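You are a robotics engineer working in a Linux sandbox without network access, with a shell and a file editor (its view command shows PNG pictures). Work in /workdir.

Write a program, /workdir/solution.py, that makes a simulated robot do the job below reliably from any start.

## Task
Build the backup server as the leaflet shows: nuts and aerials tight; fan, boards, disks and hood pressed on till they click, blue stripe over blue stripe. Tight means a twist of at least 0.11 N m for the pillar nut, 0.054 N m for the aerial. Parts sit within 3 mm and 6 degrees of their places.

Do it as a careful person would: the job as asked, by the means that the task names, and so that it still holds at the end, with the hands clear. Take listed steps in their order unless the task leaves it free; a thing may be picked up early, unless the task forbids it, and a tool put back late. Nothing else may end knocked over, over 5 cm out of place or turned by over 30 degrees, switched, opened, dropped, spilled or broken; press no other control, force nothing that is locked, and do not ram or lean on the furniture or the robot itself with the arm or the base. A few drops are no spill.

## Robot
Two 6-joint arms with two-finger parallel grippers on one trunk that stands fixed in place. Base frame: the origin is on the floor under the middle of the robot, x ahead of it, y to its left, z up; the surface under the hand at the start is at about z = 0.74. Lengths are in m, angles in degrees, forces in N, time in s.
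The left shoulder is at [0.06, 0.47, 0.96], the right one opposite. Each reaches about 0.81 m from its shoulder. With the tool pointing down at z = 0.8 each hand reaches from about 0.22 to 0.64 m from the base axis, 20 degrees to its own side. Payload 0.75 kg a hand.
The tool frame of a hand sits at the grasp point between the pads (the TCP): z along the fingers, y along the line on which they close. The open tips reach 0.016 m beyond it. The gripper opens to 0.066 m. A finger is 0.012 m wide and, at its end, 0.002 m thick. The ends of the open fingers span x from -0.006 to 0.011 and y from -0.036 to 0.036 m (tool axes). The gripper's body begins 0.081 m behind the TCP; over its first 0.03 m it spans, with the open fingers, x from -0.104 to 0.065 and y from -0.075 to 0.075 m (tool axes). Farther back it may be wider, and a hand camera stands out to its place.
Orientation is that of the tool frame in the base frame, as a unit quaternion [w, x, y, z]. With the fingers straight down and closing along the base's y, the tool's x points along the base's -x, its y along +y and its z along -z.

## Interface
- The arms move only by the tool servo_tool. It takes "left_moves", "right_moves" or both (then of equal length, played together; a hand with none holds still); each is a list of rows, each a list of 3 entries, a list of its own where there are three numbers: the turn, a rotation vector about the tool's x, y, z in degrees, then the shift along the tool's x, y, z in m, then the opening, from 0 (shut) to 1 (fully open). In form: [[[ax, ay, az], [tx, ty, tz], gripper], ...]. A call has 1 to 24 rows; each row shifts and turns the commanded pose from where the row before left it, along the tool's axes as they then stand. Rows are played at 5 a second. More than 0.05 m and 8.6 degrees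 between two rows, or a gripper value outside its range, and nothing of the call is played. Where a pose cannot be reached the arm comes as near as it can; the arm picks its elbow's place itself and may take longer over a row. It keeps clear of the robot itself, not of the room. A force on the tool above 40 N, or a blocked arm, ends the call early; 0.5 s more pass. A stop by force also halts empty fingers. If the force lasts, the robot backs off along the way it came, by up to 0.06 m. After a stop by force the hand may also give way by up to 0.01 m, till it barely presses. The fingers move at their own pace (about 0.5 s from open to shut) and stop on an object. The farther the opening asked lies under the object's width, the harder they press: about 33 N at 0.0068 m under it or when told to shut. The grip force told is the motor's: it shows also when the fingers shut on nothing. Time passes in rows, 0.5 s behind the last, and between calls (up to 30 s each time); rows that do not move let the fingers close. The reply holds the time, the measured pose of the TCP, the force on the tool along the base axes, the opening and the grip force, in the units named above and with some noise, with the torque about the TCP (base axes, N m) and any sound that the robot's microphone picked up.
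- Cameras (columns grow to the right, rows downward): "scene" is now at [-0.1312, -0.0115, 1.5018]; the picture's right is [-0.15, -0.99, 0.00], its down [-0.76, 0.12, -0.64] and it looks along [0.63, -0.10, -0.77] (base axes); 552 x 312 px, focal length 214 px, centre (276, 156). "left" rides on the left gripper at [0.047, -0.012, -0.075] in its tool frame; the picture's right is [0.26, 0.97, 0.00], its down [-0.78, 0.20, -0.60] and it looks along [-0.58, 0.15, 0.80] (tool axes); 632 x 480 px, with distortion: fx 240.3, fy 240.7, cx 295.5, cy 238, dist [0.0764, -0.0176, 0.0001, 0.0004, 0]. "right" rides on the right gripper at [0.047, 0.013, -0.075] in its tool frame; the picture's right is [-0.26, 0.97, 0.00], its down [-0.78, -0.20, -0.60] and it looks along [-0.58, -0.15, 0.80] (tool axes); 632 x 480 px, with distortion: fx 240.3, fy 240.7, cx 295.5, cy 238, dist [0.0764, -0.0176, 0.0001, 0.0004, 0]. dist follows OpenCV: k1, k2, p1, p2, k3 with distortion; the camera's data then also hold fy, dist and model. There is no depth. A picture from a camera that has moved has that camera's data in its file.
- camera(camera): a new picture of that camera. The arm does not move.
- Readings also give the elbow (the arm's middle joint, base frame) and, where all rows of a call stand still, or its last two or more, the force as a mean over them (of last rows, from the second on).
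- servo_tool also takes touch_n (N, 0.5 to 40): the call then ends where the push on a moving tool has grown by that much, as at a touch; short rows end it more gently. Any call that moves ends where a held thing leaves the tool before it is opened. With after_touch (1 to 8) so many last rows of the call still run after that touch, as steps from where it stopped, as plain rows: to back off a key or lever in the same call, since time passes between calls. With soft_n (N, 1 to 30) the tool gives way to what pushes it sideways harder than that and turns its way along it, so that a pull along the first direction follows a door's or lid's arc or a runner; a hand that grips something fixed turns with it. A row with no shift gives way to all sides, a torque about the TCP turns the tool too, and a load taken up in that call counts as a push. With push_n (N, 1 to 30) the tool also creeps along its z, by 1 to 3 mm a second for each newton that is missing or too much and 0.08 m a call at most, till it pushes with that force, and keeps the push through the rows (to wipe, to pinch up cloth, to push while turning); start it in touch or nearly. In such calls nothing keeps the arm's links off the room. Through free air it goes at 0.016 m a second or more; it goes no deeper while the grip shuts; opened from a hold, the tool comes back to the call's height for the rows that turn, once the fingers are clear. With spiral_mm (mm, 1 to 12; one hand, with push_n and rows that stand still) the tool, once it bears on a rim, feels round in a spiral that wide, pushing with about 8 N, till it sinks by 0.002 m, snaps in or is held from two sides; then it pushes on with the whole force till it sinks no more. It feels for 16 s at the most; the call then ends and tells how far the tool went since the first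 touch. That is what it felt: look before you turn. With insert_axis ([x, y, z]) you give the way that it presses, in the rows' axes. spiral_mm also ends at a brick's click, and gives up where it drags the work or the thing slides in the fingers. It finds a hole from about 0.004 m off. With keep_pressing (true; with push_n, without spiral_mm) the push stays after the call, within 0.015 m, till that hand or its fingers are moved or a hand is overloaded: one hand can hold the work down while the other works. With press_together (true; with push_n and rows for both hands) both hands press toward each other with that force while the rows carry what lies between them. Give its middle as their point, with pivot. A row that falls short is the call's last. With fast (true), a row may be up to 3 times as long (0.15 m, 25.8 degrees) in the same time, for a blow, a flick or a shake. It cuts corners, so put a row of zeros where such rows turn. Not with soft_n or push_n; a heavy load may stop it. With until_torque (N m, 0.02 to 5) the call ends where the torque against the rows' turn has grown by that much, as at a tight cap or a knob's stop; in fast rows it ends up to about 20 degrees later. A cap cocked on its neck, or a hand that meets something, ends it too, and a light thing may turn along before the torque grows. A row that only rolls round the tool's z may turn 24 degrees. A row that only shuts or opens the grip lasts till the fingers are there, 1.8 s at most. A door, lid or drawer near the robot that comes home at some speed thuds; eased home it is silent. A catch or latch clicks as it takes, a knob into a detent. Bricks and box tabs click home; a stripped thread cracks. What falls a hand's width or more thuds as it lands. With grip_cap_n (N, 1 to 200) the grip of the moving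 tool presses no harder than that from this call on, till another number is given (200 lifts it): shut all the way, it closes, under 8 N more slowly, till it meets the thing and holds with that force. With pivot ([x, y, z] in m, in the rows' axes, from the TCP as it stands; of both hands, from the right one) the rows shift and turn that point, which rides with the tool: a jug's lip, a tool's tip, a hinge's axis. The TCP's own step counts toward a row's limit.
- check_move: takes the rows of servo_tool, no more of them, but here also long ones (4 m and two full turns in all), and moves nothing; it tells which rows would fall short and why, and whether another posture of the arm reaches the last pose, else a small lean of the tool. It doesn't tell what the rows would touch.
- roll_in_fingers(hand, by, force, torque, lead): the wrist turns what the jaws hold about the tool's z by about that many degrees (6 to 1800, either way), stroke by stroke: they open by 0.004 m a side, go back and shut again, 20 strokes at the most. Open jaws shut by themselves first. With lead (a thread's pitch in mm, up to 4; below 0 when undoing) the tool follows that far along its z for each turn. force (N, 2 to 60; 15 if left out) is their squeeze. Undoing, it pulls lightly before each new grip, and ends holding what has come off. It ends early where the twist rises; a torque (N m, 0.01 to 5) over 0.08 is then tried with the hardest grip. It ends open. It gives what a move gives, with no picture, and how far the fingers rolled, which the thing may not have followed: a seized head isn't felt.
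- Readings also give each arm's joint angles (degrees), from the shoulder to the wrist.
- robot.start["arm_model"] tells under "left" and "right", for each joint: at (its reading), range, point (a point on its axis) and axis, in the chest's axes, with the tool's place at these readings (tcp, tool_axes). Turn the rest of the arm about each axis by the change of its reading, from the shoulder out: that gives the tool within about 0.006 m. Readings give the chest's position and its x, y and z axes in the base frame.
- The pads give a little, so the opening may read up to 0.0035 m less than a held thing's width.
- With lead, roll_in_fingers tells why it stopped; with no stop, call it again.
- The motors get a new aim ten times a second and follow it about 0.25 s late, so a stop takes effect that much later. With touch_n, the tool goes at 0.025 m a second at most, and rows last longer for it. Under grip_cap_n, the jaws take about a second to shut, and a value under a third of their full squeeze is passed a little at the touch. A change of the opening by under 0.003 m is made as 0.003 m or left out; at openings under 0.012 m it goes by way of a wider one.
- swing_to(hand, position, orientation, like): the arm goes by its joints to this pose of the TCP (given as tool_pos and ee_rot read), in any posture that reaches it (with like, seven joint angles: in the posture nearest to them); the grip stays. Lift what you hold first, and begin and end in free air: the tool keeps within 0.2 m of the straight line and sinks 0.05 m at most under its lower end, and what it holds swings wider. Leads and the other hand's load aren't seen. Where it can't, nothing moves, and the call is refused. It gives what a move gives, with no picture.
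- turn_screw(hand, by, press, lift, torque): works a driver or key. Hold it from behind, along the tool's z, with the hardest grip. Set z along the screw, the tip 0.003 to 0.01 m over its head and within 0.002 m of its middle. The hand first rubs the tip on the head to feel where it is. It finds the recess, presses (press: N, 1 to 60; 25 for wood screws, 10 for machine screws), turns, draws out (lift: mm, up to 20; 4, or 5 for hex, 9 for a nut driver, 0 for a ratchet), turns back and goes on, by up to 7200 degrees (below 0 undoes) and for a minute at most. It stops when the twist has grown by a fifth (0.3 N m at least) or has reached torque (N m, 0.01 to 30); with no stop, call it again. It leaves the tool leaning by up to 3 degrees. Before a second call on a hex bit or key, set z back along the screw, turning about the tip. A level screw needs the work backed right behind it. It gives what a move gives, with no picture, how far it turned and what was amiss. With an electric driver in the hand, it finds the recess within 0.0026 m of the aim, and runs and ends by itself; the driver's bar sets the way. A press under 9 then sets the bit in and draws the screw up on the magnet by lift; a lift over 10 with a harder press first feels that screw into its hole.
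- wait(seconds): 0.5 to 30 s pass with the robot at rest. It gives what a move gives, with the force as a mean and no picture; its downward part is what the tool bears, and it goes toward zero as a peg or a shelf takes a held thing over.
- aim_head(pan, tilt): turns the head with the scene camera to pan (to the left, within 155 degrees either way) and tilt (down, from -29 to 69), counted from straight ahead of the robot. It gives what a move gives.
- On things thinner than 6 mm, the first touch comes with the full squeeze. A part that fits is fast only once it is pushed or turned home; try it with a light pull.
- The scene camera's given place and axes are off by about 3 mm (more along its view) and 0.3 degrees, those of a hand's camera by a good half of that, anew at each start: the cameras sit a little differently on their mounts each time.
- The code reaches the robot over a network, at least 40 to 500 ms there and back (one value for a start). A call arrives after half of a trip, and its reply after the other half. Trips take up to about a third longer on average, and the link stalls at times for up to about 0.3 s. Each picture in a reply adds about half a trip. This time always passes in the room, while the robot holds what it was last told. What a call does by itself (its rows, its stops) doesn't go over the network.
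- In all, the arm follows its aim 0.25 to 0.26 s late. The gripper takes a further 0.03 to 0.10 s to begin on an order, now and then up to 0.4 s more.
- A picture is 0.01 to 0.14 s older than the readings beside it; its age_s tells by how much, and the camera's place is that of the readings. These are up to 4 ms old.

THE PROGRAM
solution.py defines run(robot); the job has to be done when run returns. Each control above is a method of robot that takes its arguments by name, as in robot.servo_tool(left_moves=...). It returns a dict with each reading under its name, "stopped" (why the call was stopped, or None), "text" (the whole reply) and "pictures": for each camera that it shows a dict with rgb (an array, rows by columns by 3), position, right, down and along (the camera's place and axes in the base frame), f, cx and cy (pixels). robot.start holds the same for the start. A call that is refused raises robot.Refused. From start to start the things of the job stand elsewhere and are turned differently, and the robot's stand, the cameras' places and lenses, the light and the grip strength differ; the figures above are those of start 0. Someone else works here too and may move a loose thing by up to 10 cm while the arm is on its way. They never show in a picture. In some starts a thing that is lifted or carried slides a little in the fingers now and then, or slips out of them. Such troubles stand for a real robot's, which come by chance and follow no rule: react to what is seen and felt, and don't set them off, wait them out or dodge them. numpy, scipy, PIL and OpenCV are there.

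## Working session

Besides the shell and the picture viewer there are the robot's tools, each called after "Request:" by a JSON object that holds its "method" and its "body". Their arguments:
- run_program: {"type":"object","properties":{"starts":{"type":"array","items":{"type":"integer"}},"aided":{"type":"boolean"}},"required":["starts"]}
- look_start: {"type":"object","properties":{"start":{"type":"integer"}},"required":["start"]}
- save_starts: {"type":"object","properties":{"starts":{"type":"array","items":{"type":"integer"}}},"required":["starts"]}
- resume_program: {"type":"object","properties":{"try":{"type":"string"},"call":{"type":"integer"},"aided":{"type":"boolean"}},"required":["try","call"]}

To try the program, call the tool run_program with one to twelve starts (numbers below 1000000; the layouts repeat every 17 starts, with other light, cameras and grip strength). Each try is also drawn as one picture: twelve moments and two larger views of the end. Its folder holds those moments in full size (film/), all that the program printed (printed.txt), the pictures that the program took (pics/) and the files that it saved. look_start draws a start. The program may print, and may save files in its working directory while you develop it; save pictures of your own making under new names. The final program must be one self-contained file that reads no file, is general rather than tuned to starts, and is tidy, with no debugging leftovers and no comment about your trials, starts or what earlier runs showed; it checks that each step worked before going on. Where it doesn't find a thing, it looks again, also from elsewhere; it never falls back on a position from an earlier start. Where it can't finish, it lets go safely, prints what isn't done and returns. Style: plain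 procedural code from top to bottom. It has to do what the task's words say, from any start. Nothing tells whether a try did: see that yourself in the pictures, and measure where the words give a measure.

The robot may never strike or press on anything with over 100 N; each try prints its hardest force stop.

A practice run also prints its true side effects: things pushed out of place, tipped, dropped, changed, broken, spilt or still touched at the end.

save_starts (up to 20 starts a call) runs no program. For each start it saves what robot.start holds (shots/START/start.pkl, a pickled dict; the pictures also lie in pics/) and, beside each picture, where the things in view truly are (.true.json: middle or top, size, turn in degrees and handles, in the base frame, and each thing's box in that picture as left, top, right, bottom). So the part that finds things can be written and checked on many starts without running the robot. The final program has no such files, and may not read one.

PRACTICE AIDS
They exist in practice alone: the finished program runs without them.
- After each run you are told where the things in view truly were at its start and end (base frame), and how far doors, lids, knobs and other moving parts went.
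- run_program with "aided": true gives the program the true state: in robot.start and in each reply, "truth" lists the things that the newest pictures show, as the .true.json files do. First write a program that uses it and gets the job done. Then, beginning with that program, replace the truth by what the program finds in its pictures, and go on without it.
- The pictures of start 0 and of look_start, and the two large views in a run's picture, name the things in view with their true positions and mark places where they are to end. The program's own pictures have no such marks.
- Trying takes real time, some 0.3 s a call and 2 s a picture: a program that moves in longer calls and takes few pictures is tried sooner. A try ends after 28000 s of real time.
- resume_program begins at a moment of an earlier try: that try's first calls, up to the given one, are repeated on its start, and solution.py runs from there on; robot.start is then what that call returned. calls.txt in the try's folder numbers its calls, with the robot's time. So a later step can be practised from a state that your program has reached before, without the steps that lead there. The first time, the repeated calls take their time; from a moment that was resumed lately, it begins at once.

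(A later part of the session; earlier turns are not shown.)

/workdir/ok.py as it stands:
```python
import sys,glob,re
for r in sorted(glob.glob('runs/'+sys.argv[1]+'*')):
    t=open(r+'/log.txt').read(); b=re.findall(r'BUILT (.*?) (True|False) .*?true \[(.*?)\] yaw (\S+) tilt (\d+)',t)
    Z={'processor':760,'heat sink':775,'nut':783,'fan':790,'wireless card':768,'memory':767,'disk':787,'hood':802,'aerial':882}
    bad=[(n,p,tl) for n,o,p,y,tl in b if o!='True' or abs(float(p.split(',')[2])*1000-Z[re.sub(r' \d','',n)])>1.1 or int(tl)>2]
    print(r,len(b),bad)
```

Request:
{"method": "run_program", "body": {"starts": [262,263,264,265,266,267,269,279,280,281,282,283], "aided": true}}

```text
start 262: the program ran to its end; ended at 1593 s after 892 calls; force stops 0; side effects: none; picture: runs/080_start262/film.png
truly, at the start (base frame, m): server case middle [0.562, 0.002, 0.757], turned -85.0 degrees; processor middle [0.317, -0.055, 0.764], turned -82.0 degrees; heat sink middle [0.334, 0.054, 0.753], turned 38.0 degrees; pillar nut middle [0.342, -0.137, 0.761], turned -24.0 degrees; pillar nut middle [0.391, -0.328, 0.747], turned -117.0 degrees; cooling fan middle [0.318, 0.191, 0.746], turned -98.0 degrees; memory module middle [0.461, 0.222, 0.769], turned -87.0 degrees; memory module middle [0.463, 0.178, 0.769], turned -87.0 degrees; wireless card middle [0.399, 0.196, 0.77], turned -87.0 degrees; hard disk middle [0.578, 0.228, 0.789], turned -87.0 degrees; hard disk middle [0.58, 0.184, 0.789], turned -87.0 degrees; server hood middle [0.543, -0.24, 0.792], turned 6.0 degrees; aerial middle [0.335, -0.19, 0.796], turned -82.0 degrees; aerial middle [0.341, -0.235, 0.796], turned -82.0 degrees; peg holder middle [0.329, -0.141, 0.751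], turned -82.0 degrees; slotted holder middle [0.512, 0.202, 0.754], turned -87.0 degrees
truly, at the end (base frame, m): server case middle [0.377, 0.062, 0.757], turned -4.0 degrees; server hood middle [0.377, 0.062, 0.802], turned -4.0 degrees; aerial middle [0.306, 0.119, 0.882], turned 86.0 degrees; aerial middle [0.455, 0.109, 0.882], turned 55.0 degrees; brown pizza box left front ear middle [0.378, 0.531, 0.741], turned to -0.0 degrees (shut 90.0, open 0.0); webcam middle [0.425, 0.375, 0.749], turned -6.0 degrees; brown pizza box left side middle [0.378, 0.638, 0.741], turned to -0.0 degrees (shut 90.0, open 0.0); brown pizza box inner wall middle [0.485, 0.474, 0.741], turned to -0.0 degrees (shut 90.0, open 0.0); brown pizza box wall top middle [0.485, 0.502, 0.741], turned to -0.0 degrees (shut 90.0, open 0.0); brown pizza box front wall middle [0.485, 0.531, 0.741], turned to -0.0 degrees (shut 90.0, open 0.0); brown pizza box middle [0.485, 0.638, 0.741], turned 0.0 degrees; usb hub middle [0.555, 0.38, 0.748], turned 5.0 degrees; brown pizza box left back ear middle [0.378, 0.745, 0.741], turned to 0.0 degrees (shut 90.0, open 0.0); brown pizza box right front ear middle [0.592, 0.531, 0.741], turned to -0.0 degrees (shut 90.0, open 0.0); peg holder middle [0.327, -0.147, 0.751], turned -82.0 degrees
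truly, parts that move: brown pizza box left front ear turns from 90 (shut) to 0 (open) degrees: -0 at the start, -0 to -0 on the way, -0 at the end; brown pizza box left side turns from 90 (shut) to 0 (open) degrees: -0 at the start, -0 to -0 on the way, -0 at the end; brown pizza box inner wall turns from 90 (shut) to 0 (open) degrees: -0 at the start, -0 to -0 on the way, -0 at the end; brown pizza box wall top turns from 90 (shut) to 0 (open) degrees: -0 at the start, -0 to -0 on the way, -0 at the end; brown pizza box front wall turns from 90 (shut) to 0 (open) degrees: -0 at the start, -0 to -0 on the way, -0 at the end; brown pizza box left back ear turns from 90 (shut) to 0 (open) degrees: 0 at the start, 0 to 0 on the way, 0 at the end; brown pizza box right front ear turns from 90 (shut) to 0 (open) degrees: -0 at the start, -0 to -0 on the way, -0 at the end
[892] The server is built.

start 263: the program ran to its end; ended at 2280 s after 1228 calls; force stops 0; side effects: none; picture: runs/080_start263/film.png
truly, at the start (base frame, m): server case middle [0.551, 0.131, 0.757], turned -82.0 degrees; processor middle [0.315, 0.025, 0.764], turned -83.0 degrees; heat sink middle [0.363, 0.243, 0.753], turned -78.0 degrees; pillar nut middle [0.379, -0.088, 0.747], turned -18.0 degrees; cooling fan middle [0.374, 0.162, 0.746], turned -83.0 degrees; memory module middle [0.438, 0.399, 0.769], turned -87.0 degrees; memory module middle [0.44, 0.355, 0.769], turned -87.0 degrees; wireless card middle [0.376, 0.373, 0.77], turned -87.0 degrees; hard disk middle [0.555, 0.405, 0.789], turned -87.0 degrees; hard disk middle [0.557, 0.361, 0.789], turned -87.0 degrees; server hood middle [0.54, -0.095, 0.792], turned 0.0 degrees; aerial middle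 [0.332, -0.111, 0.796], turned -83.0 degrees; aerial middle [0.338, -0.155, 0.796], turned -83.0 degrees; peg holder middle [0.326, -0.061, 0.751], turned -83.0 degrees; slotted holder middle [0.489, 0.379, 0.754], turned -87.0 degrees; webcam middle [0.425, 0.525, 0.749], turned -6.0 degrees
truly, at the end (base frame, m): server case middle [0.431, 0.113, 0.757], turned 21.0 degrees; server hood middle [0.431, 0.113, 0.802], turned 21.0 degrees; aerial middle [0.343, 0.135, 0.882], turned -95.0 degrees; aerial middle [0.483, 0.189, 0.882], turned -9.0 degrees; webcam middle [0.425, 0.525, 0.749], turned -6.0 degrees; slotted holder middle [0.489, 0.379, 0.754], turned -87.0 degrees; brown pizza box left front ear middle [0.378, 0.681, 0.741], turned to -0.0 degrees (shut 90.0, open 0.0); brown pizza box inner wall middle [0.485, 0.624, 0.741], turned to -0.0 degrees (shut 90.0, open 0.0); usb hub middle [0.555, 0.53, 0.748], turned 5.0 degrees; brown pizza box wall top middle [0.485, 0.652, 0.741], turned to -0.0 degrees (shut 90.0, open 0.0); brown pizza box front wall middle [0.485, 0.681, 0.741], turned to -0.0 degrees (shut 90.0, open 0.0)
truly, parts that move: brown pizza box inner wall turns from 90 (shut) to 0 (open) degrees: -0 at the start, -0 to -0 on the way, -0 at the end; brown pizza box left front ear turns from 90 (shut) to 0 (open) degrees: -0 at the start, -0 to -0 on the way, -0 at the end; brown pizza box wall top turns from 90 (shut) to 0 (open) degrees: -0 at the start, -0 to -0 on the way, -0 at the end; brown pizza box front wall turns from 90 (shut) to 0 (open) degrees: -0 at the start, -0 to -0 on the way, -0 at the end
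[124] Setback with the heat sink: the heat sink is not where it was
[532] Setback with the fan: the fan does not go home
[652] Setback with the fan: the fan does not go in
[781] Setback with the fan: the fan does not go in
[1228] The server is built.

start 264: the program ran to its end; ended at 1450 s after 858 calls; force stops 0; side effects: server nut1 on the floor; picture: runs/080_start264/film.png
truly, at the start (base frame, m): server case middle [0.487, 0.055, 0.757], turned -79.0 degrees; processor middle [0.308, -0.07, 0.764], turned -96.0 degrees; heat sink middle [0.302, 0.138, 0.753], turned -105.0 degrees; pillar nut middle [0.358, 0.041, 0.747], turned -159.0 degrees; cooling fan middle [0.268, 0.045, 0.746], turned -111.0 degrees; memory module middle [0.34, 0.284, 0.769], turned -97.0 degrees; memory module middle [0.334, 0.241, 0.769], turned -97.0 degrees; wireless card middle [0.274, 0.27, 0.77], turned -97.0 degrees; hard disk middle [0.456, 0.271, 0.789], turned -97.0 degrees; hard disk middle [0.451, 0.227, 0.789], turned -97.0 degrees; server hood middle [0.47, -0.177, 0.792], turned 175.0 degrees; aerial middle [0.294, -0.207, 0.796], turned -96.0 degrees; aerial middle [0.29, -0.251, 0.796], turned -96.0 degrees; slotted holder middle [0.386, 0.257, 0.754], turned -97.0 degrees; peg holder middle [0.299, -0.157, 0.751], turned -96.0 degrees; webcam middle [0.375, 0.425, 0.749], turned -6.0 degrees
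truly, at the end (base frame, m): server case middle [0.388, 0.054, 0.757], turned -110.0 degrees; processor middle [0.4, 0.085, 0.76], turned -110.0 degrees; heat sink middle [0.4, 0.084, 0.775], turned -110.0 degrees; cooling fan middle [0.268, 0.046, 0.746], turned -111.0 degrees; memory module middle [0.34, 0.284, 0.769], turned -97.0 degrees; memory module middle [0.334, 0.241, 0.769], turned -97.0 degrees; wireless card middle [0.274, 0.27, 0.77], turned -97.0 degrees; hard disk middle [0.456, 0.271, 0.789], turned -97.0 degrees; hard disk middle [0.451, 0.227, 0.789], turned -97.0 degrees; server hood middle [0.47, -0.177, 0.792], turned 175.0 degrees; aerial middle [0.294, -0.207, 0.796], turned -96.0 degrees; aerial middle [0.29, -0.251, 0.796], turned -96.0 degrees; webcam middle [0.375, 0.425, 0.749], turned -6.0 degrees; brown pizza box left front ear middle [0.328, 0.581, 0.741], turned to -0.0 degrees (shut 90.0, open 0.0); brown pizza box inner wall middle [0.435, 0.524, 0.741], turned to -0.0 degrees (shut 90.0, open 0.0); brown pizza box wall top middle [0.435, 0.552, 0.741], turned to -0.0 degrees (shut 90.0, open 0.0)
truly, parts that move: brown pizza box left front ear turns from 90 (shut) to 0 (open) degrees: -0 at the start, -0 to -0 on the way, -0 at the end; brown pizza box inner wall turns from 90 (shut) to 0 (open) degrees: -0 at the start, -0 to -0 on the way, -0 at the end; brown pizza box wall top turns from 90 (shut) to 0 (open) degrees: -0 at the start, -0 to -0 on the way, -0 at the end
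[334] Setback with the nut 2: the nut 2 is not where it was
[457] Setback with the nut 2: nowhere to be seen: nut 2
[553] Setback with the nut 2: nowhere to be seen: nut 2
[610] Setback with the nut 2: nowhere to be seen: nut 2
[664] Setback with the nut 2: nowhere to be seen: nut 2
[734] Setback with the nut 2: nowhere to be seen: nut 2
[804] Setback with the nut 2: nowhere to be seen: nut 2
[858] Setback with the nut 2: nowhere to be seen: nut 2
ABORT too many setbacks

start 265: the program ran to its end; ended at 1911 s after 880 calls; force stops 0; side effects: none; picture: runs/080_start265/film.png
truly, at the start (base frame, m): server case middle [0.449, 0.006, 0.757], turned 0.0 degrees; processor middle [0.233, -0.073, 0.764], turned -80.0 degrees; heat sink middle [0.255, 0.1, 0.753], turned 95.0 degrees; pillar nut middle [0.54, -0.119, 0.747], turned 69.0 degrees; cooling fan middle [0.24, 0.018, 0.746], turned 142.0 degrees; memory module middle [0.336, 0.235, 0.769], turned -95.0 degrees; memory module middle [0.333, 0.191, 0.769], turned -95.0 degrees; wireless card middle [0.271, 0.218, 0.77], turned -95.0 degrees; hard disk middle [0.453, 0.226, 0.789], turned -95.0 degrees; hard disk middle [0.449, 0.182, 0.789], turned -95.0 degrees; server hood middle [0.404, -0.201, 0.792], turned 102.0 degrees; aerial middle [0.255, -0.208, 0.796], turned -80.0 degrees; aerial middle [0.263, -0.252, 0.796], turned -80.0 degrees; slotted holder middle [0.384, 0.209, 0.754], turned -95.0 degrees; peg holder middle [0.247, -0.159, 0.751], turned -80.0 degrees; webcam middle [0.325, 0.375, 0.749], turned -6.0 degrees
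truly, at the end (base frame, m): server case middle [0.325, 0.034, 0.757], turned 31.0 degrees; server hood middle [0.325, 0.034, 0.802], turned 30.0 degrees; aerial middle [0.234, 0.041, 0.882], turned 62.0 degrees; aerial middle [0.364, 0.117, 0.882], turned 180.0 degrees; brown pizza box left front ear middle [0.278, 0.531, 0.741], turned to -0.0 degrees (shut 90.0, open 0.0); webcam middle [0.325, 0.375, 0.749], turned -6.0 degrees; brown pizza box inner wall middle [0.385, 0.474, 0.741], turned to -0.0 degrees (shut 90.0, open 0.0); brown pizza box wall top middle [0.385, 0.502, 0.741], turned to -0.0 degrees (shut 90.0, open 0.0); brown pizza box front wall middle [0.385, 0.531, 0.741], turned to -0.0 degrees (shut 90.0, open 0.0); brown pizza box left side middle [0.278, 0.638, 0.741], turned to -0.0 degrees (shut 90.0, open 0.0); usb hub middle [0.455, 0.38, 0.748], turned 5.0 degrees; brown pizza box middle [0.385, 0.638, 0.741], turned 0.0 degrees; brown pizza box right front ear middle [0.492, 0.531, 0.741], turned to -0.0 degrees (shut 90.0, open 0.0); brown pizza box right side middle [0.492, 0.638, 0.741], turned to -0.0 degrees (shut 90.0, open 0.0); brown pizza box left back ear middle [0.278, 0.745, 0.741], turned to 0.0 degrees (shut 90.0, open 0.0); slotted holder middle [0.384, 0.209, 0.754], turned -95.0 degrees
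truly, parts that move: brown pizza box left front ear turns from 90 (shut) to 0 (open) degrees: -0 at the start, -0 to -0 on the way, -0 at the end; brown pizza box inner wall turns from 90 (shut) to 0 (open) degrees: -0 at the start, -0 to -0 on the way, -0 at the end; brown pizza box wall top turns from 90 (shut) to 0 (open) degrees: -0 at the start, -0 to -0 on the way, -0 at the end; brown pizza box front wall turns from 90 (shut) to 0 (open) degrees: -0 at the start, -0 to -0 on the way, -0 at the end; brown pizza box left side turns from 90 (shut) to 0 (open) degrees: -0 at the start, -0 to -0 on the way, -0 at the end; brown pizza box right front ear turns from 90 (shut) to 0 (open) degrees: -0 at the start, -0 to -0 on the way, -0 at the end; brown pizza box right side turns from 90 (shut) to 0 (open) degrees: -0 at the start, -0 to -0 on the way, -0 at the end; brown pizza box left back ear turns from 90 (shut) to 0 (open) degrees: 0 at the start, 0 to 0 on the way, 0 at the end
[880] The server is built.

start 266: the program ran to its end; ended at 1296 s after 822 calls; force stops 0; side effects: none; picture: runs/080_start266/film.png
truly, at the start (base frame, m): server case middle [0.526, 0.024, 0.757], turned -92.0 degrees; processor middle [0.3, -0.076, 0.764], turned -87.0 degrees; heat sink middle [0.3, 0.107, 0.753], turned -88.0 degrees; pillar nut middle [0.272, 0.22, 0.747], turned 148.0 degrees; pillar nut middle [0.237, 0.202, 0.747], turned -156.0 degrees; cooling fan middle [0.311, -0.007, 0.746], turned -86.0 degrees; memory module middle [0.401, 0.262, 0.769], turned -79.0 degrees; memory module middle [0.41, 0.219, 0.769], turned -79.0 degrees; wireless card middle [0.344, 0.228, 0.77], turned -79.0 degrees; hard disk middle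 [0.516, 0.285, 0.789], turned -79.0 degrees; hard disk middle [0.525, 0.241, 0.789], turned -79.0 degrees; server hood middle [0.48, -0.185, 0.792], turned -1.0 degrees; aerial middle [0.308, -0.213, 0.796], turned -87.0 degrees; aerial middle [0.31, -0.258, 0.796], turned -87.0 degrees; slotted holder middle [0.454, 0.25, 0.754], turned -79.0 degrees; webcam middle [0.375, 0.425, 0.749], turned -6.0 degrees
truly, at the end (base frame, m): server case middle [0.361, 0.065, 0.757], turned -112.0 degrees; server hood middle [0.361, 0.065, 0.802], turned -112.0 degrees; aerial middle [0.437, 0.116, 0.882], turned 158.0 degrees; aerial middle [0.382, -0.024, 0.882], turned 24.0 degrees; webcam middle [0.375, 0.425, 0.749], turned -6.0 degrees; brown pizza box left front ear middle [0.328, 0.581, 0.741], turned to -0.0 degrees (shut 90.0, open 0.0); brown pizza box inner wall middle [0.435, 0.524, 0.741], turned to -0.0 degrees (shut 90.0, open 0.0); brown pizza box wall top middle [0.435, 0.552, 0.741], turned to -0.0 degrees (shut 90.0, open 0.0); brown pizza box front wall middle [0.435, 0.581, 0.741], turned to -0.0 degrees (shut 90.0, open 0.0); usb hub middle [0.505, 0.43, 0.748], turned 5.0 degrees; brown pizza box left side middle [0.328, 0.688, 0.741], turned to -0.0 degrees (shut 90.0, open 0.0); slotted holder middle [0.453, 0.252, 0.754], turned -80.0 degrees; brown pizza box middle [0.435, 0.688, 0.741], turned 0.0 degrees; brown pizza box right front ear middle [0.542, 0.581, 0.741], turned to -0.0 degrees (shut 90.0, open 0.0); peg holder middle [0.305, -0.162, 0.751], turned -87.0 degrees; brown pizza box left back ear middle [0.328, 0.795, 0.741], turned to 0.0 degrees (shut 90.0, open 0.0)
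truly, parts that move: brown pizza box left front ear turns from 90 (shut) to 0 (open) degrees: -0 at the start, -0 to -0 on the way, -0 at the end; brown pizza box inner wall turns from 90 (shut) to 0 (open) degrees: -0 at the start, -0 to -0 on the way, -0 at the end; brown pizza box wall top turns from 90 (shut) to 0 (open) degrees: -0 at the start, -0 to -0 on the way, -0 at the end; brown pizza box right front ear turns from 90 (shut) to 0 (open) degrees: -0 at the start, -0 to -0 on the way, -0 at the end; brown pizza box front wall turns from 90 (shut) to 0 (open) degrees: -0 at the start, -0 to -0 on the way, -0 at the end; brown pizza box left side turns from 90 (shut) to 0 (open) degrees: -0 at the start, -0 to -0 on the way, -0 at the end; brown pizza box left back ear turns from 90 (shut) to 0 (open) degrees: 0 at the start, 0 to 0 on the way, 0 at the end
[822] The server is built.

start 267: the program ran to its end; ended at 1439 s after 838 calls; force stops 0; side effects: none; picture: runs/080_start267/film.png
truly, at the start (base frame, m): server case middle [0.492, 0.134, 0.757], turned -85.0 degrees; processor middle [0.306, 0.035, 0.764], turned -86.0 degrees; heat sink middle [0.267, 0.197, 0.753], turned -176.0 degrees; pillar nut middle [0.339, 0.163, 0.747], turned 179.0 degrees; pillar nut middle [0.238, 0.071, 0.747], turned 48.0 degrees; cooling fan middle [0.363, 0.129, 0.746], turned 173.0 degrees; memory module middle [0.395, 0.339, 0.769], turned -78.0 degrees; memory module middle [0.404, 0.296, 0.769], turned -78.0 degrees; wireless card middle [0.337, 0.304, 0.77], turned -78.0 degrees; hard disk middle [0.509, 0.362, 0.789], turned -78.0 degrees; hard disk middle [0.518, 0.319, 0.789], turned -78.0 degrees; server hood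 middle [0.475, -0.072, 0.792], turned 6.0 degrees; aerial middle [0.316, -0.102, 0.796], turned -86.0 degrees; aerial middle [0.319, -0.146, 0.796], turned -86.0 degrees; peg holder middle [0.312, -0.052, 0.751], turned -86.0 degrees; slotted holder middle [0.448, 0.327, 0.754], turned -78.0 degrees
truly, at the end (base frame, m): server case middle [0.426, 0.148, 0.757], turned 35.0 degrees; server hood middle [0.426, 0.148, 0.802], turned 35.0 degrees; aerial middle [0.335, 0.147, 0.882], turned 54.0 degrees; aerial middle [0.457, 0.234, 0.882], turned 110.0 degrees; webcam middle [0.375, 0.525, 0.749], turned -6.0 degrees; slotted holder middle [0.447, 0.327, 0.754], turned -78.0 degrees; brown pizza box left front ear middle [0.328, 0.681, 0.741], turned to -0.0 degrees (shut 90.0, open 0.0); brown pizza box inner wall middle [0.435, 0.624, 0.741], turned to -0.0 degrees (shut 90.0, open 0.0); usb hub middle [0.505, 0.53, 0.748], turned 5.0 degrees; brown pizza box wall top middle [0.435, 0.652, 0.741], turned to -0.0 degrees (shut 90.0, open 0.0); brown pizza box front wall middle [0.435, 0.681, 0.741], turned to -0.0 degrees (shut 90.0, open 0.0); brown pizza box left side middle [0.328, 0.788, 0.741], turned to -0.0 degrees (shut 90.0, open 0.0); brown pizza box right front ear middle [0.542, 0.681, 0.741], turned to -0.0 degrees (shut 90.0, open 0.0)
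truly, parts that move: brown pizza box left front ear turns from 90 (shut) to 0 (open) degrees: -0 at the start, -0 to -0 on the way, -0 at the end; brown pizza box inner wall turns from 90 (shut) to 0 (open) degrees: -0 at the start, -0 to -0 on the way, -0 at the end; brown pizza box wall top turns from 90 (shut) to 0 (open) degrees: -0 at the start, -0 to -0 on the way, -0 at the end; brown pizza box front wall turns from 90 (shut) to 0 (open) degrees: -0 at the start, -0 to -0 on the way, -0 at the end; brown pizza box left side turns from 90 (shut) to 0 (open) degrees: -0 at the start, -0 to -0 on the way, -0 at the end; brown pizza box right front ear turns from 90 (shut) to 0 (open) degrees: -0 at the start, -0 to -0 on the way, -0 at the end
[838] The server is built.

start 269: the program ran to its end; ended at 1480 s after 891 calls; force stops 0; side effects: none; picture: runs/080_start269/film.png
truly, at the start (base frame, m): server case middle [0.512, 0.005, 0.757], turned -101.0 degrees; processor middle [0.339, -0.114, 0.764], turned -96.0 degrees; heat sink middle [0.393, 0.303, 0.753], turned 91.0 degrees; pillar nut middle [0.385, 0.069, 0.747], turned 178.0 degrees; pillar nut middle [0.291, 0.157, 0.747], turned 172.0 degrees; cooling fan middle [0.368, 0.031, 0.746], turned -115.0 degrees; memory module middle [0.454, 0.213, 0.769], turned -91.0 degrees; memory module middle [0.453, 0.169, 0.769], turned -91.0 degrees; wireless card middle [0.391, 0.192, 0.77], turned -91.0 degrees; hard disk middle [0.571, 0.21, 0.789], turned -91.0 degrees; hard disk middle [0.57, 0.166, 0.789], turned -91.0 degrees; server hood middle [0.495, -0.243, 0.792], turned -5.0 degrees; aerial middle [0.326, -0.25, 0.796], turned -96.0 degrees; aerial middle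 [0.322, -0.295, 0.796], turned -96.0 degrees; peg holder middle [0.331, -0.2, 0.751], turned -96.0 degrees; webcam middle [0.425, 0.375, 0.749], turned -6.0 degrees
truly, at the end (base frame, m): server case middle [0.366, 0.03, 0.757], turned -103.0 degrees; server hood middle [0.366, 0.03, 0.802], turned -102.0 degrees; aerial middle [0.433, 0.092, 0.882], turned 7.0 degrees; aerial middle [0.4, -0.054, 0.882], turned 18.0 degrees; brown pizza box left front ear middle [0.378, 0.531, 0.741], turned to -0.0 degrees (shut 90.0, open 0.0); webcam middle [0.425, 0.375, 0.749], turned -6.0 degrees; brown pizza box left side middle [0.378, 0.638, 0.741], turned to -0.0 degrees (shut 90.0, open 0.0); brown pizza box inner wall middle [0.485, 0.474, 0.741], turned to -0.0 degrees (shut 90.0, open 0.0); brown pizza box wall top middle [0.485, 0.502, 0.741], turned to -0.0 degrees (shut 90.0, open 0.0); brown pizza box front wall middle [0.485, 0.531, 0.741], turned to -0.0 degrees (shut 90.0, open 0.0); peg holder middle [0.33, -0.201, 0.751], turned -96.0 degrees; brown pizza box middle [0.485, 0.638, 0.741], turned 0.0 degrees; usb hub middle [0.555, 0.38, 0.748], turned 5.0 degrees; brown pizza box left back ear middle [0.378, 0.745, 0.741], turned to 0.0 degrees (shut 90.0, open 0.0); brown pizza box right front ear middle [0.592, 0.531, 0.741], turned to -0.0 degrees (shut 90.0, open 0.0)
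truly, parts that move: brown pizza box left front ear turns from 90 (shut) to 0 (open) degrees: -0 at the start, -0 to -0 on the way, -0 at the end; brown pizza box left side turns from 90 (shut) to 0 (open) degrees: -0 at the start, -0 to -0 on the way, -0 at the end; brown pizza box inner wall turns from 90 (shut) to 0 (open) degrees: -0 at the start, -0 to -0 on the way, -0 at the end; brown pizza box wall top turns from 90 (shut) to 0 (open) degrees: -0 at the start, -0 to -0 on the way, -0 at the end; brown pizza box front wall turns from 90 (shut) to 0 (open) degrees: -0 at the start, -0 to -0 on the way, -0 at the end; brown pizza box left back ear turns from 90 (shut) to 0 (open) degrees: 0 at the start, 0 to 0 on the way, 0 at the end; brown pizza box right front ear turns from 90 (shut) to 0 (open) degrees: -0 at the start, -0 to -0 on the way, -0 at the end
[560] Setback with the disk 1: the disk 1 is not where it was
[626] Setback with the disk 2: the disk 2 is not where it was
[891] The server is built.

start 279: the program ran to its end; ended at 1484 s after 877 calls; force stops 0; side effects: none; picture: runs/080_start279/film.png
truly, at the start (base frame, m): server case middle [0.562, 0.002, 0.757], turned -85.0 degrees; processor middle [0.317, -0.055, 0.764], turned -82.0 degrees; heat sink middle [0.334, 0.054, 0.753], turned 38.0 degrees; pillar nut middle [0.342, -0.137, 0.761], turned -24.0 degrees; pillar nut middle [0.391, -0.328, 0.747], turned -117.0 degrees; cooling fan middle [0.318, 0.191, 0.746], turned -98.0 degrees; memory module middle [0.461, 0.222, 0.769], turned -87.0 degrees; memory module middle [0.463, 0.178, 0.769], turned -87.0 degrees; wireless card middle [0.399, 0.196, 0.77], turned -87.0 degrees; hard disk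 middle [0.578, 0.228, 0.789], turned -87.0 degrees; hard disk middle [0.58, 0.184, 0.789], turned -87.0 degrees; server hood middle [0.543, -0.24, 0.792], turned 6.0 degrees; aerial middle [0.335, -0.19, 0.796], turned -82.0 degrees; aerial middle [0.341, -0.235, 0.796], turned -82.0 degrees; peg holder middle [0.329, -0.141, 0.751], turned -82.0 degrees; slotted holder middle [0.512, 0.202, 0.754], turned -87.0 degrees
truly, at the end (base frame, m): server case middle [0.371, 0.081, 0.757], turned -4.0 degrees; server hood middle [0.371, 0.081, 0.802], turned -4.0 degrees; aerial middle [0.3, 0.138, 0.882], turned 41.0 degrees; aerial middle [0.45, 0.127, 0.882], turned -162.0 degrees; brown pizza box left front ear middle [0.378, 0.531, 0.741], turned to -0.0 degrees (shut 90.0, open 0.0); webcam middle [0.425, 0.375, 0.749], turned -6.0 degrees; brown pizza box left side middle [0.378, 0.638, 0.741], turned to -0.0 degrees (shut 90.0, open 0.0); brown pizza box inner wall middle [0.485, 0.474, 0.741], turned to -0.0 degrees (shut 90.0, open 0.0); brown pizza box wall top middle [0.485, 0.502, 0.741], turned to -0.0 degrees (shut 90.0, open 0.0); brown pizza box front wall middle [0.485, 0.531, 0.741], turned to -0.0 degrees (shut 90.0, open 0.0); brown pizza box middle [0.485, 0.638, 0.741], turned 0.0 degrees; usb hub middle [0.555, 0.38, 0.748], turned 5.0 degrees; brown pizza box left back ear middle [0.378, 0.745, 0.741], turned to 0.0 degrees (shut 90.0, open 0.0); brown pizza box right front ear middle [0.592, 0.531, 0.741], turned to -0.0 degrees (shut 90.0, open 0.0); peg holder middle [0.329, -0.141, 0.751], turned -82.0 degrees
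truly, parts that move: brown pizza box left front ear turns from 90 (shut) to 0 (open) degrees: -0 at the start, -0 to -0 on the way, -0 at the end; brown pizza box left side turns from 90 (shut) to 0 (open) degrees: -0 at the start, -0 to -0 on the way, -0 at the end; brown pizza box inner wall turns from 90 (shut) to 0 (open) degrees: -0 at the start, -0 to -0 on the way, -0 at the end; brown pizza box wall top turns from 90 (shut) to 0 (open) degrees: -0 at the start, -0 to -0 on the way, -0 at the end; brown pizza box front wall turns from 90 (shut) to 0 (open) degrees: -0 at the start, -0 to -0 on the way, -0 at the end; brown pizza box left back ear turns from 90 (shut) to 0 (open) degrees: 0 at the start, 0 to 0 on the way, 0 at the end; brown pizza box right front ear turns from 90 (shut) to 0 (open) degrees: -0 at the start, -0 to -0 on the way, -0 at the end
[877] The server is built.

start 280: the program ran to its end; ended at 1474 s after 863 calls; force stops 0; side effects: none; picture: runs/080_start280/film.png
truly, at the start (base frame, m): server case middle [0.551, 0.131, 0.757], turned -82.0 degrees; processor middle [0.315, 0.025, 0.764], turned -83.0 degrees; heat sink middle [0.363, 0.244, 0.753], turned -78.0 degrees; pillar nut middle [0.281, 0.115, 0.747], turned -173.0 degrees; pillar nut middle [0.379, -0.088, 0.747], turned -18.0 degrees; cooling fan middle [0.374, 0.163, 0.746], turned -83.0 degrees; memory module middle [0.438, 0.399, 0.769], turned -87.0 degrees; memory module middle [0.44, 0.355, 0.769], turned -87.0 degrees; wireless card middle [0.376, 0.373, 0.77], turned -87.0 degrees; hard disk middle [0.555, 0.405, 0.789], turned -87.0 degrees; hard disk middle [0.557, 0.361, 0.789], turned -87.0 degrees; server hood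 middle [0.54, -0.095, 0.792], turned 0.0 degrees; aerial middle [0.332, -0.11, 0.796], turned -83.0 degrees; aerial middle [0.338, -0.155, 0.796], turned -83.0 degrees; peg holder middle [0.326, -0.061, 0.751], turned -83.0 degrees; slotted holder middle [0.489, 0.379, 0.754], turned -87.0 degrees
truly, at the end (base frame, m): server case middle [0.414, 0.137, 0.757], turned 17.0 degrees; server hood middle [0.414, 0.137, 0.802], turned 17.0 degrees; aerial middle [0.327, 0.165, 0.882], turned -123.0 degrees; aerial middle [0.471, 0.209, 0.882], turned -90.0 degrees; webcam middle [0.425, 0.525, 0.749], turned -6.0 degrees; slotted holder middle [0.488, 0.379, 0.754], turned -87.0 degrees; brown pizza box left front ear middle [0.378, 0.681, 0.741], turned to -0.0 degrees (shut 90.0, open 0.0); brown pizza box inner wall middle [0.485, 0.624, 0.741], turned to -0.0 degrees (shut 90.0, open 0.0); usb hub middle [0.555, 0.53, 0.748], turned 5.0 degrees; brown pizza box wall top middle [0.485, 0.652, 0.741], turned to -0.0 degrees (shut 90.0, open 0.0); brown pizza box front wall middle [0.485, 0.681, 0.741], turned to -0.0 degrees (shut 90.0, open 0.0)
truly, parts that move: brown pizza box left front ear turns from 90 (shut) to 0 (open) degrees: -0 at the start, -0 to -0 on the way, -0 at the end; brown pizza box inner wall turns from 90 (shut) to 0 (open) degrees: -0 at the start, -0 to -0 on the way, -0 at the end; brown pizza box wall top turns from 90 (shut) to 0 (open) degrees: -0 at the start, -0 to -0 on the way, -0 at the end; brown pizza box front wall turns from 90 (shut) to 0 (open) degrees: -0 at the start, -0 to -0 on the way, -0 at the end
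[863] The server is built.

start 281: the program ran to its end; ended at 1473 s after 824 calls; force stops 0; side effects: none; picture: runs/080_start281/film.png
truly, at the start (base frame, m): server case middle [0.487, 0.055, 0.757], turned -79.0 degrees; processor middle [0.308, -0.07, 0.764], turned -96.0 degrees; heat sink middle [0.302, 0.138, 0.753], turned -105.0 degrees; pillar nut middle [0.358, 0.041, 0.747], turned -159.0 degrees; pillar nut middle [0.243, 0.069, 0.753], turned -173.0 degrees; cooling fan middle [0.268, 0.045, 0.746], turned -111.0 degrees; memory module middle [0.34, 0.284, 0.769], turned -97.0 degrees; memory module middle [0.334, 0.241, 0.769], turned -97.0 degrees; wireless card middle [0.274, 0.27, 0.77], turned -97.0 degrees; hard disk middle [0.456, 0.271, 0.789], turned -97.0 degrees; hard disk middle [0.451, 0.227, 0.789], turned -97.0 degrees; server hood middle [0.47, -0.177, 0.792], turned 175.0 degrees; aerial middle [0.294, -0.207, 0.796], turned -96.0 degrees; aerial middle [0.29, -0.251, 0.796], turned -96.0 degrees; peg holder middle [0.299, -0.157, 0.751], turned -96.0 degrees; slotted holder middle [0.386, 0.257, 0.754], turned -97.0 degrees
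truly, at the end (base frame, m): server case middle [0.374, 0.068, 0.757], turned -132.0 degrees; server hood middle [0.374, 0.068, 0.802], turned -132.0 degrees; aerial middle [0.462, 0.09, 0.882], turned 170.0 degrees; aerial middle [0.363, -0.022, 0.882], turned 18.0 degrees; webcam middle [0.375, 0.425, 0.749], turned -6.0 degrees; brown pizza box left front ear middle [0.328, 0.581, 0.741], turned to -0.0 degrees (shut 90.0, open 0.0); brown pizza box inner wall middle [0.435, 0.524, 0.741], turned to -0.0 degrees (shut 90.0, open 0.0); brown pizza box wall top middle [0.435, 0.552, 0.741], turned to -0.0 degrees (shut 90.0, open 0.0); brown pizza box front wall middle [0.435, 0.581, 0.741], turned to -0.0 degrees (shut 90.0, open 0.0); brown pizza box left side middle [0.328, 0.688, 0.741], turned to -0.0 degrees (shut 90.0, open 0.0); usb hub middle [0.505, 0.43, 0.748], turned 5.0 degrees; slotted holder middle [0.385, 0.257, 0.754], turned -97.0 degrees; brown pizza box middle [0.435, 0.688, 0.741], turned 0.0 degrees; brown pizza box right front ear middle [0.542, 0.581, 0.741], turned to -0.0 degrees (shut 90.0, open 0.0); peg holder middle [0.299, -0.157, 0.751], turned -96.0 degrees; brown pizza box left back ear middle [0.328, 0.795, 0.741], turned to 0.0 degrees (shut 90.0, open 0.0)
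truly, parts that move: brown pizza box left front ear turns from 90 (shut) to 0 (open) degrees: -0 at the start, -0 to -0 on the way, -0 at the end; brown pizza box inner wall turns from 90 (shut) to 0 (open) degrees: -0 at the start, -0 to -0 on the way, -0 at the end; brown pizza box wall top turns from 90 (shut) to 0 (open) degrees: -0 at the start, -0 to -0 on the way, -0 at the end; brown pizza box front wall turns from 90 (shut) to 0 (open) degrees: -0 at the start, -0 to -0 on the way, -0 at the end; brown pizza box left side turns from 90 (shut) to 0 (open) degrees: -0 at the start, -0 to -0 on the way, -0 at the end; brown pizza box right front ear turns from 90 (shut) to 0 (open) degrees: -0 at the start, -0 to -0 on the way, -0 at the end; brown pizza box left back ear turns from 90 (shut) to 0 (open) degrees: 0 at the start, 0 to 0 on the way, 0 at the end
[540] Setback with the disk 2: the disk 2 is not where it was
[824] The server is built.

start 282: the program ran to its end; ended at 1503 s after 916 calls; force stops 0; side effects: none; picture: runs/080_start282/film.png
truly, at the start (base frame, m): server case middle [0.449, 0.006, 0.757], turned 0.0 degrees; processor middle [0.233, -0.073, 0.764], turned -80.0 degrees; heat sink middle [0.255, 0.1, 0.753], turned 95.0 degrees; pillar nut middle [0.54, -0.119, 0.747], turned 69.0 degrees; cooling fan middle [0.24, 0.018, 0.746], turned 142.0 degrees; memory module middle [0.336, 0.235, 0.769], turned -95.0 degrees; memory module middle [0.333, 0.191, 0.769], turned -95.0 degrees; wireless card middle [0.271, 0.218, 0.77], turned -95.0 degrees; hard disk middle [0.453, 0.226, 0.789], turned -95.0 degrees; hard disk middle [0.449, 0.182, 0.789], turned -95.0 degrees; server hood middle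 [0.404, -0.201, 0.792], turned 102.0 degrees; aerial middle [0.255, -0.208, 0.796], turned -80.0 degrees; aerial middle [0.263, -0.252, 0.796], turned -80.0 degrees; peg holder middle [0.247, -0.159, 0.751], turned -80.0 degrees; slotted holder middle [0.384, 0.209, 0.754], turned -95.0 degrees; webcam middle [0.325, 0.375, 0.749], turned -6.0 degrees
truly, at the end (base frame, m): server case middle [0.351, -0.007, 0.757], turned 17.0 degrees; server hood middle [0.351, -0.007, 0.802], turned 17.0 degrees; aerial middle [0.264, 0.021, 0.882], turned 47.0 degrees; aerial middle [0.407, 0.065, 0.882], turned -103.0 degrees; brown pizza box left front ear middle [0.278, 0.531, 0.741], turned to -0.0 degrees (shut 90.0, open 0.0); webcam middle [0.325, 0.375, 0.749], turned -6.0 degrees; brown pizza box inner wall middle [0.385, 0.474, 0.741], turned to -0.0 degrees (shut 90.0, open 0.0); brown pizza box wall top middle [0.385, 0.502, 0.741], turned to -0.0 degrees (shut 90.0, open 0.0); brown pizza box front wall middle [0.385, 0.531, 0.741], turned to -0.0 degrees (shut 90.0, open 0.0); brown pizza box left side middle [0.278, 0.638, 0.741], turned to -0.0 degrees (shut 90.0, open 0.0); usb hub middle [0.455, 0.38, 0.748], turned 5.0 degrees; brown pizza box middle [0.385, 0.638, 0.741], turned 0.0 degrees; brown pizza box right front ear middle [0.492, 0.531, 0.741], turned to -0.0 degrees (shut 90.0, open 0.0); brown pizza box right side middle [0.492, 0.638, 0.741], turned to -0.0 degrees (shut 90.0, open 0.0); brown pizza box left back ear middle [0.278, 0.745, 0.741], turned to 0.0 degrees (shut 90.0, open 0.0); slotted holder middle [0.383, 0.21, 0.754], turned -95.0 degrees
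truly, parts that move: brown pizza box inner wall turns from 90 (shut) to 0 (open) degrees: -0 at the start, -0 to -0 on the way, -0 at the end; brown pizza box left front ear turns from 90 (shut) to 0 (open) degrees: -0 at the start, -0 to -0 on the way, -0 at the end; brown pizza box wall top turns from 90 (shut) to 0 (open) degrees: -0 at the start, -0 to -0 on the way, -0 at the end; brown pizza box front wall turns from 90 (shut) to 0 (open) degrees: -0 at the start, -0 to -0 on the way, -0 at the end; brown pizza box left side turns from 90 (shut) to 0 (open) degrees: -0 at the start, -0 to -0 on the way, -0 at the end; brown pizza box right front ear turns from 90 (shut) to 0 (open) degrees: -0 at the start, -0 to -0 on the way, -0 at the end; brown pizza box right side turns from 90 (shut) to 0 (open) degrees: -0 at the start, -0 to -0 on the way, -0 at the end; brown pizza box left back ear turns from 90 (shut) to 0 (open) degrees: 0 at the start, 0 to 0 on the way, 0 at the end
[461] Setback with the fan: the fan has slid between the pads
[916] The server is built.

start 283: the program ran to its end; ended at 1665 s after 923 calls; force stops 0; side effects: none; picture: runs/080_start283/film.png
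truly, at the start (base frame, m): server case middle [0.526, 0.024, 0.757], turned -92.0 degrees; processor middle [0.3, -0.076, 0.764], turned -87.0 degrees; heat sink middle [0.3, 0.107, 0.753], turned -88.0 degrees; cooling fan middle [0.311, -0.007, 0.746], turned -86.0 degrees; memory module middle [0.401, 0.262, 0.769], turned -79.0 degrees; memory module middle [0.41, 0.219, 0.769], turned -79.0 degrees; wireless card middle [0.344, 0.228, 0.77], turned -79.0 degrees; hard disk middle [0.516, 0.285, 0.789], turned -79.0 degrees; hard disk middle [0.525, 0.241, 0.789], turned -79.0 degrees; server hood middle [0.48, -0.185, 0.792], turned -1.0 degrees; aerial middle [0.308, -0.213, 0.796], turned -87.0 degrees; aerial middle [0.31, -0.258, 0.796], turned -87.0 degrees; slotted holder middle [0.454, 0.25, 0.754], turned -79.0 degrees; peg holder middle [0.305, -0.163, 0.751], turned -87.0 degrees; webcam middle [0.375, 0.425, 0.749], turned -6.0 degrees; usb hub middle [0.505, 0.43, 0.748], turned 5.0 degrees
truly, at the end (base frame, m): server case middle [0.319, 0.042, 0.757], turned 163.0 degrees; heat sink middle [0.351, 0.031, 0.775], turned -17.0 degrees; wireless card middle [0.4, 0.074, 0.768], turned 163.0 degrees; server hood middle [0.319, 0.042, 0.802], turned 163.0 degrees; aerial middle [0.375, -0.03, 0.882], turned 28.0 degrees; aerial middle [0.232, 0.014, 0.882], turned 42.0 degrees; webcam middle [0.375, 0.425, 0.749], turned -6.0 degrees; brown pizza box left front ear middle [0.328, 0.581, 0.741], turned to -0.0 degrees (shut 90.0, open 0.0); brown pizza box inner wall middle [0.435, 0.524, 0.741], turned to -0.0 degrees (shut 90.0, open 0.0); brown pizza box wall top middle [0.435, 0.552, 0.741], turned to -0.0 degrees (shut 90.0, open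 0.0); brown pizza box front wall middle [0.435, 0.581, 0.741], turned to -0.0 degrees (shut 90.0, open 0.0); usb hub middle [0.505, 0.43, 0.748], turned 5.0 degrees; brown pizza box left side middle [0.328, 0.688, 0.741], turned to -0.0 degrees (shut 90.0, open 0.0); brown pizza box middle [0.435, 0.688, 0.741], turned 0.0 degrees; slotted holder middle [0.454, 0.25, 0.754], turned -79.0 degrees; brown pizza box right front ear middle [0.542, 0.581, 0.741], turned to -0.0 degrees (shut 90.0, open 0.0)
truly, parts that move: brown pizza box inner wall turns from 90 (shut) to 0 (open) degrees: -0 at the start, -0 to -0 on the way, -0 at the end; brown pizza box left front ear turns from 90 (shut) to 0 (open) degrees: -0 at the start, -0 to -0 on the way, -0 at the end; brown pizza box wall top turns from 90 (shut) to 0 (open) degrees: -0 at the start, -0 to -0 on the way, -0 at the end; brown pizza box front wall turns from 90 (shut) to 0 (open) degrees: -0 at the start, -0 to -0 on the way, -0 at the end; brown pizza box left side turns from 90 (shut) to 0 (open) degrees: -0 at the start, -0 to -0 on the way, -0 at the end; brown pizza box right front ear turns from 90 (shut) to 0 (open) degrees: -0 at the start, -0 to -0 on the way, -0 at the end
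[189] Setback with the heat sink: the heat sink is off its seat
[499] Setback with the fan: the fan has slid between the pads
[923] The server is built.
```

```bash
cd /workdir && cp clean_v2.py solution.py && python3 ok.py 080
```

```text
runs/080_start262 13 []
runs/080_start263 13 []
runs/080_start264 3 []
runs/080_start265 13 []
runs/080_start266 13 []
runs/080_start267 13 []
runs/080_start269 13 []
runs/080_start279 13 []
runs/080_start280 13 []
runs/080_start281 13 []
runs/080_start282 13 []
runs/080_start283 13 []
```

```bash
cd /workdir && cat lg.sh; ./lg.sh 080_start264 255 345 | cut -c1-220 | head -90; ls -l --time-style=full-iso runs/080_start26*/printed.txt | cut -c30-
```

```text
#!/bin/bash
# lg.sh RUN from to [all]
f=$(ls -d runs/$1*)/log.txt
if [ -z "$4" ]; then
awk -F'[][]' -v a=$2 -v b=$3 '$2>=a && $2<=b' $f | grep -v "see .* share 0.[5-9].*surprise [0-2]" | grep -v "let_go\|next_hop\|plan_case_path \.\|step_back\|  roll " | sed 's/  */ /g; s/array(//g' | cut -c1-150
else awk -F'[][]' -v a=$2 -v b=$3 '$2>=a && $2<=b' $f | sed 's/  */ /g; s/array(//g' | cut -c1-150; fi
[257] take_again done 8s ('F [ 0.7 -1. 0.3] T [0.09 0.07 0.04] w 14.7 sq 30', [ 1.1, -0.3, 40.3]), 'true [0.36, 0.097, 0.787] yaw 130.0 tilt 0 est-tru
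[261] take_again left nut 1
[266] take_again done 9s ('F [-0.8 1.3 0.1] T [0.1 0.03 0.04] w 14.5 sq 30', [ 0.5, -0.2, 40.6]), 'true [0.359, 0.098, 0.786] yaw -156.0 tilt 0 est-tr
[270] take_again left nut 1
[277] take_again done 11s ('F [-0.8 1.5 0. ] T [ 0.01 -0.05 0.01] w 14.5 sq 30', [-0.4, -0. , 40.3]), 'true [0.359, 0.098, 0.786] yaw -88.0 tilt 0 est
[281] take_again left nut 1
[286] take_again done 10s ('F [ 0.4 -0.7 0.5] T [ 0.08 -0.05 0.06] w 14.5 sq 31', [ 0.1, -0.4, 40.7]), 'true [0.359, 0.098, 0.785] yaw -19.0 tilt 0 es
[290] take_again left nut 1
[295] take_again done 10s ('F [ 0.1 -0.8 -0.5] T [0.12 0.08 0.04] w 14.7 sq 30', [ 0.7, -0.3, 40.8]), 'true [0.359, 0.099, 0.784] yaw 49.0 tilt 0 est-
[299] take_again left nut 1
[306] take_again done 11s ('F [-2. 2.4 0. ] T [-0.04 -0.07 0.02] w 14.7 sq 30', [ 0.9, -0.4, 41.2]), 'true [0.359, 0.099, 0.784] yaw 117.0 tilt 0 est-
[310] take_again left nut 1
[315] take_again done 7s ('F [-1. 0.4 -0.3] T [0.05 0.06 0. ] w 14.7 sq 30', [ 0. , -0.2, 40.9]), 'true [0.358, 0.1, 0.783] yaw -173.0 tilt 0 est-true
[329] BUILT nut 1 True calls 144 real 276 true [0.358, 0.1, 0.783] yaw -173.0 tilt 0 est-true [ 0. -2. 0.]
[329] CHECKPOINT done nut 1 call 329
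[329] pick left nut 2 [259 68 758 2 110] lean -112 w 15 at [ 0. 0. 28.]
[332] <servo_tool> None ['heard: thud']
[333] <swing_to> None ['heard: thud, thud']
[334] see nut 2 False share 0.03 n 71 surprise 1.8 [-1.2 -0.1 1.8 0. -0.2 -0. ]
[334] see nut 2 False share 0.03 n 75 surprise 2.5 [ 1. 7.8 -2.3 -0.2 0. -0. ]
[334] see nut 2 False share 0.08 n 69 surprise 2.1 [ 5.2 6.7 -12.9 -3. 0.4 -1. ]
[334] lose nut 2
[334] PRINT Setback with the nut 2: the nut 2 is not where it was
[334] CHECKPOINT setback1 call 334
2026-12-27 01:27:21.566760084 +0000 runs/080_start262/printed.txt
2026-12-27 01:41:17.198426429 +0000 runs/080_start263/printed.txt
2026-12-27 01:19:32.247910158 +0000 runs/080_start264/printed.txt
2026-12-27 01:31:11.686404298 +0000 runs/080_start265/printed.txt
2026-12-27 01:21:54.586383937 +0000 runs/080_start266/printed.txt
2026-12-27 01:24:37.406389888 +0000 runs/080_start267/printed.txt
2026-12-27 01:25:13.087345082 +0000 runs/080_start269/printed.txt
```

```bash
cd /workdir && sed -n 55,190p src/60_handling.py
```

```text
    park(other(hand))
    set_width(hand, opening)
    travel(hand, raised(hand, reach_for(hand, pose_of(name) @ tool), height + 0.025))
    loosen(root_of(name), creep(0.5, 0.3, root_of(name)))
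    look_round(look(hand, name), root_of(name))
    move(hand, [raised(hand, reach_for(hand, pose_of(name) @ tool), height)], 8 * MM)
    look(hand, name)
    goal = reach_for(hand, pose_of(name) @ tool)
    settle(hand, raised(hand, goal, height), 2.5 * MM)
    move(hand, [goal], 6 * MM, free=False)
    miss = jacobian(hand, goal)[:3] @ (ARMS[hand]["joints"] - goal)
    if norm(miss) > 7 * MM or kind_of(name) in RODS and miss[2] > 3.6 * MM:
        grip["cost"] += 0.5
        raise Trouble("the fingers do not get round the " + name)
    settle(hand, goal, 0.9 * MM if kind_of(name) in RODS else 1.3 * MM)
    close_on(hand, name, grip)
    SESSION["origins"][name] = dict(NODES[name])
    reframe(name, offset)
    attach(name, hand)
    loosen(name, spread_about(grip["pads"], (0.7, 1.5, 0.7), (2, 0.8 if stance[2, 2] > 0.99 else 2, 2)))
    insist(hand, name, inverse(grip["pose"]), spread_about(grip["pads"], (30, 0.15, 30), (0.5, 60, 0.5)))
    ARMS[hand].update(grip=grip, load=WEIGHTS.get(kind_of(name), 0.0))
    SESSION["dim"].discard(name)


def on_table(name, shifts):
    """Takes in that a thing stands flat on the table."""
    insist(None, name, flattened(pose_of(name)), spread((300, 300, shifts), (0.1, 0.1, 300)))


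def let_go(hand, parent):
    """Opens the hand and leaves the part with this parent."""
    relax(hand)
    attach(held_by(hand), parent)
    ARMS[hand]["load"] = 0.0
    set_width(hand, ARMS[hand]["grip"]["opening"])


def back_off(hand, name):
    """Lifts the open hand clear of a part."""
    top, tips = apply(pose_of(name), balls_of(name)[:, :3])[:, 2].max(), apply(pose_of(hand), TIP)[2]
    rise(hand, max(0.04, top - tips + 0.01))


def leave(hand, target):
    """Takes the held thing straight to this place on the table and lets it go there."""
    name, goal = held_by(hand), holding(hand, above(target, 4 * MM))
    move(hand, [goal], 6 * MM)
    settle(hand, goal, 1.5 * MM)
    glide(hand, holding(hand, above(target, -2 * MM)), 6)
    let_go(hand, None)
    loosen(name, spread(1.5, 3))
    if target[2, 2] > 0.99:
        on_table(name, 0.3)
    back_off(hand, name)
    look(hand, name)


def put(hand, target):
    travel(hand, raised(hand, holding(hand, target), 0.03))
    look_round(look(hand))
    leave(hand, target)


def square_up(hand):
    """Presses the lower edge of the held card on the table. That sets it level and tells how far it has slid."""
    name = held_by(hand)
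    poses, tolls = (v.reshape(-1, *v.shape[2:]) for v in resting_places(name, room_map([name])))
    costs = grip_costs(name, poses, [grip is ARMS[hand]["grip"] for grip in GRIPS[kind_of(name)]])[:, HANDS.index(hand)].min(1)
    target = poses[(costs + tolls + norm(poses[:, :2, 3] - pose_of(name)[:2, 3])).argmin()]
    travel(hand, raised(hand, holding(hand, target), 0.025))
    for height in np.arange(15, -6, -5) * MM:
        if pose_of(name)[2, 3] - TABLE_Z < height + 8 * MM or height > 14 * MM:
            glide(hand, holding(hand, above(target, height)), 3)
    for force in (12, 20, 2):
        glide(hand, holding(hand, above(target, pose_of(name)[2, 3] - TABLE_Z)), 2, force)
    loosen(name, spread((0.1, 0.1, 10), 0.1))
    insist(None, name, above(pose_of(name), TABLE_Z - pose_of(name)[2, 3]), spread((300, 300, 0.3), 300))


def release_case(hand):
    """Lets the case down where it is."""
    ARMS[hand]["load"] = 0.0
    glide(hand, readings_for(hand, flattened(pose_of("case")) @ ARMS[hand]["grip"]["pose"]), 6)
    let_go(hand, None)
    loosen("case", spread(3.0, 2.5))
    on_table("case", 0.2)
    rise(hand, 0.05)
    look(hand, "case")


def draw_case(path):
    """Draws the case along these poses, as far as one hold allows. Gives the rest of the path."""
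    gain = np.arange(len(path))[:, None, None] - 8 * np.maximum.accumulate(case_grip_costs(path), 0)
    if not np.isfinite(gain[1:].max()):
        raise Trouble("the case is out of reach")
    last, h, g = np.unravel_index(gain[1:].argmax(), gain[1:].shape)
    hand, grip, ahead = HANDS[h], GRIPS["case"][g], np.zeros(6)
    pick(hand, "case", pose_of("case"), grip)
    ARMS[hand]["load"] = 5.0 if abs(grip["pads"][:2, 3]).max() < 0.05 else 3.0
    for step in list(range(3, last - 1, 5)) + [last + 1] * 2:
        goal = readings_for(hand, above(path[step], DRAWING_HEIGHT) @ grip["pose"])
        glide(hand, goal + ahead, 8)
        loosen("case", spread_about(grip["pads"], 1.5, 2.5))
        look(hand, "case")
        ahead[0] = np.clip(ahead[0] + 0.7 * (goal - ARMS[hand]["joints"])[0], -WAIST_LEAD, WAIST_LEAD)
        if norm(path[step][:3, 3] - pose_of("case")[:3, 3]) > 0.05:
            grip["cost"] += 0.3
            release_case(hand)
            return None
    release_case(hand)
    return path[last + 1:]
```

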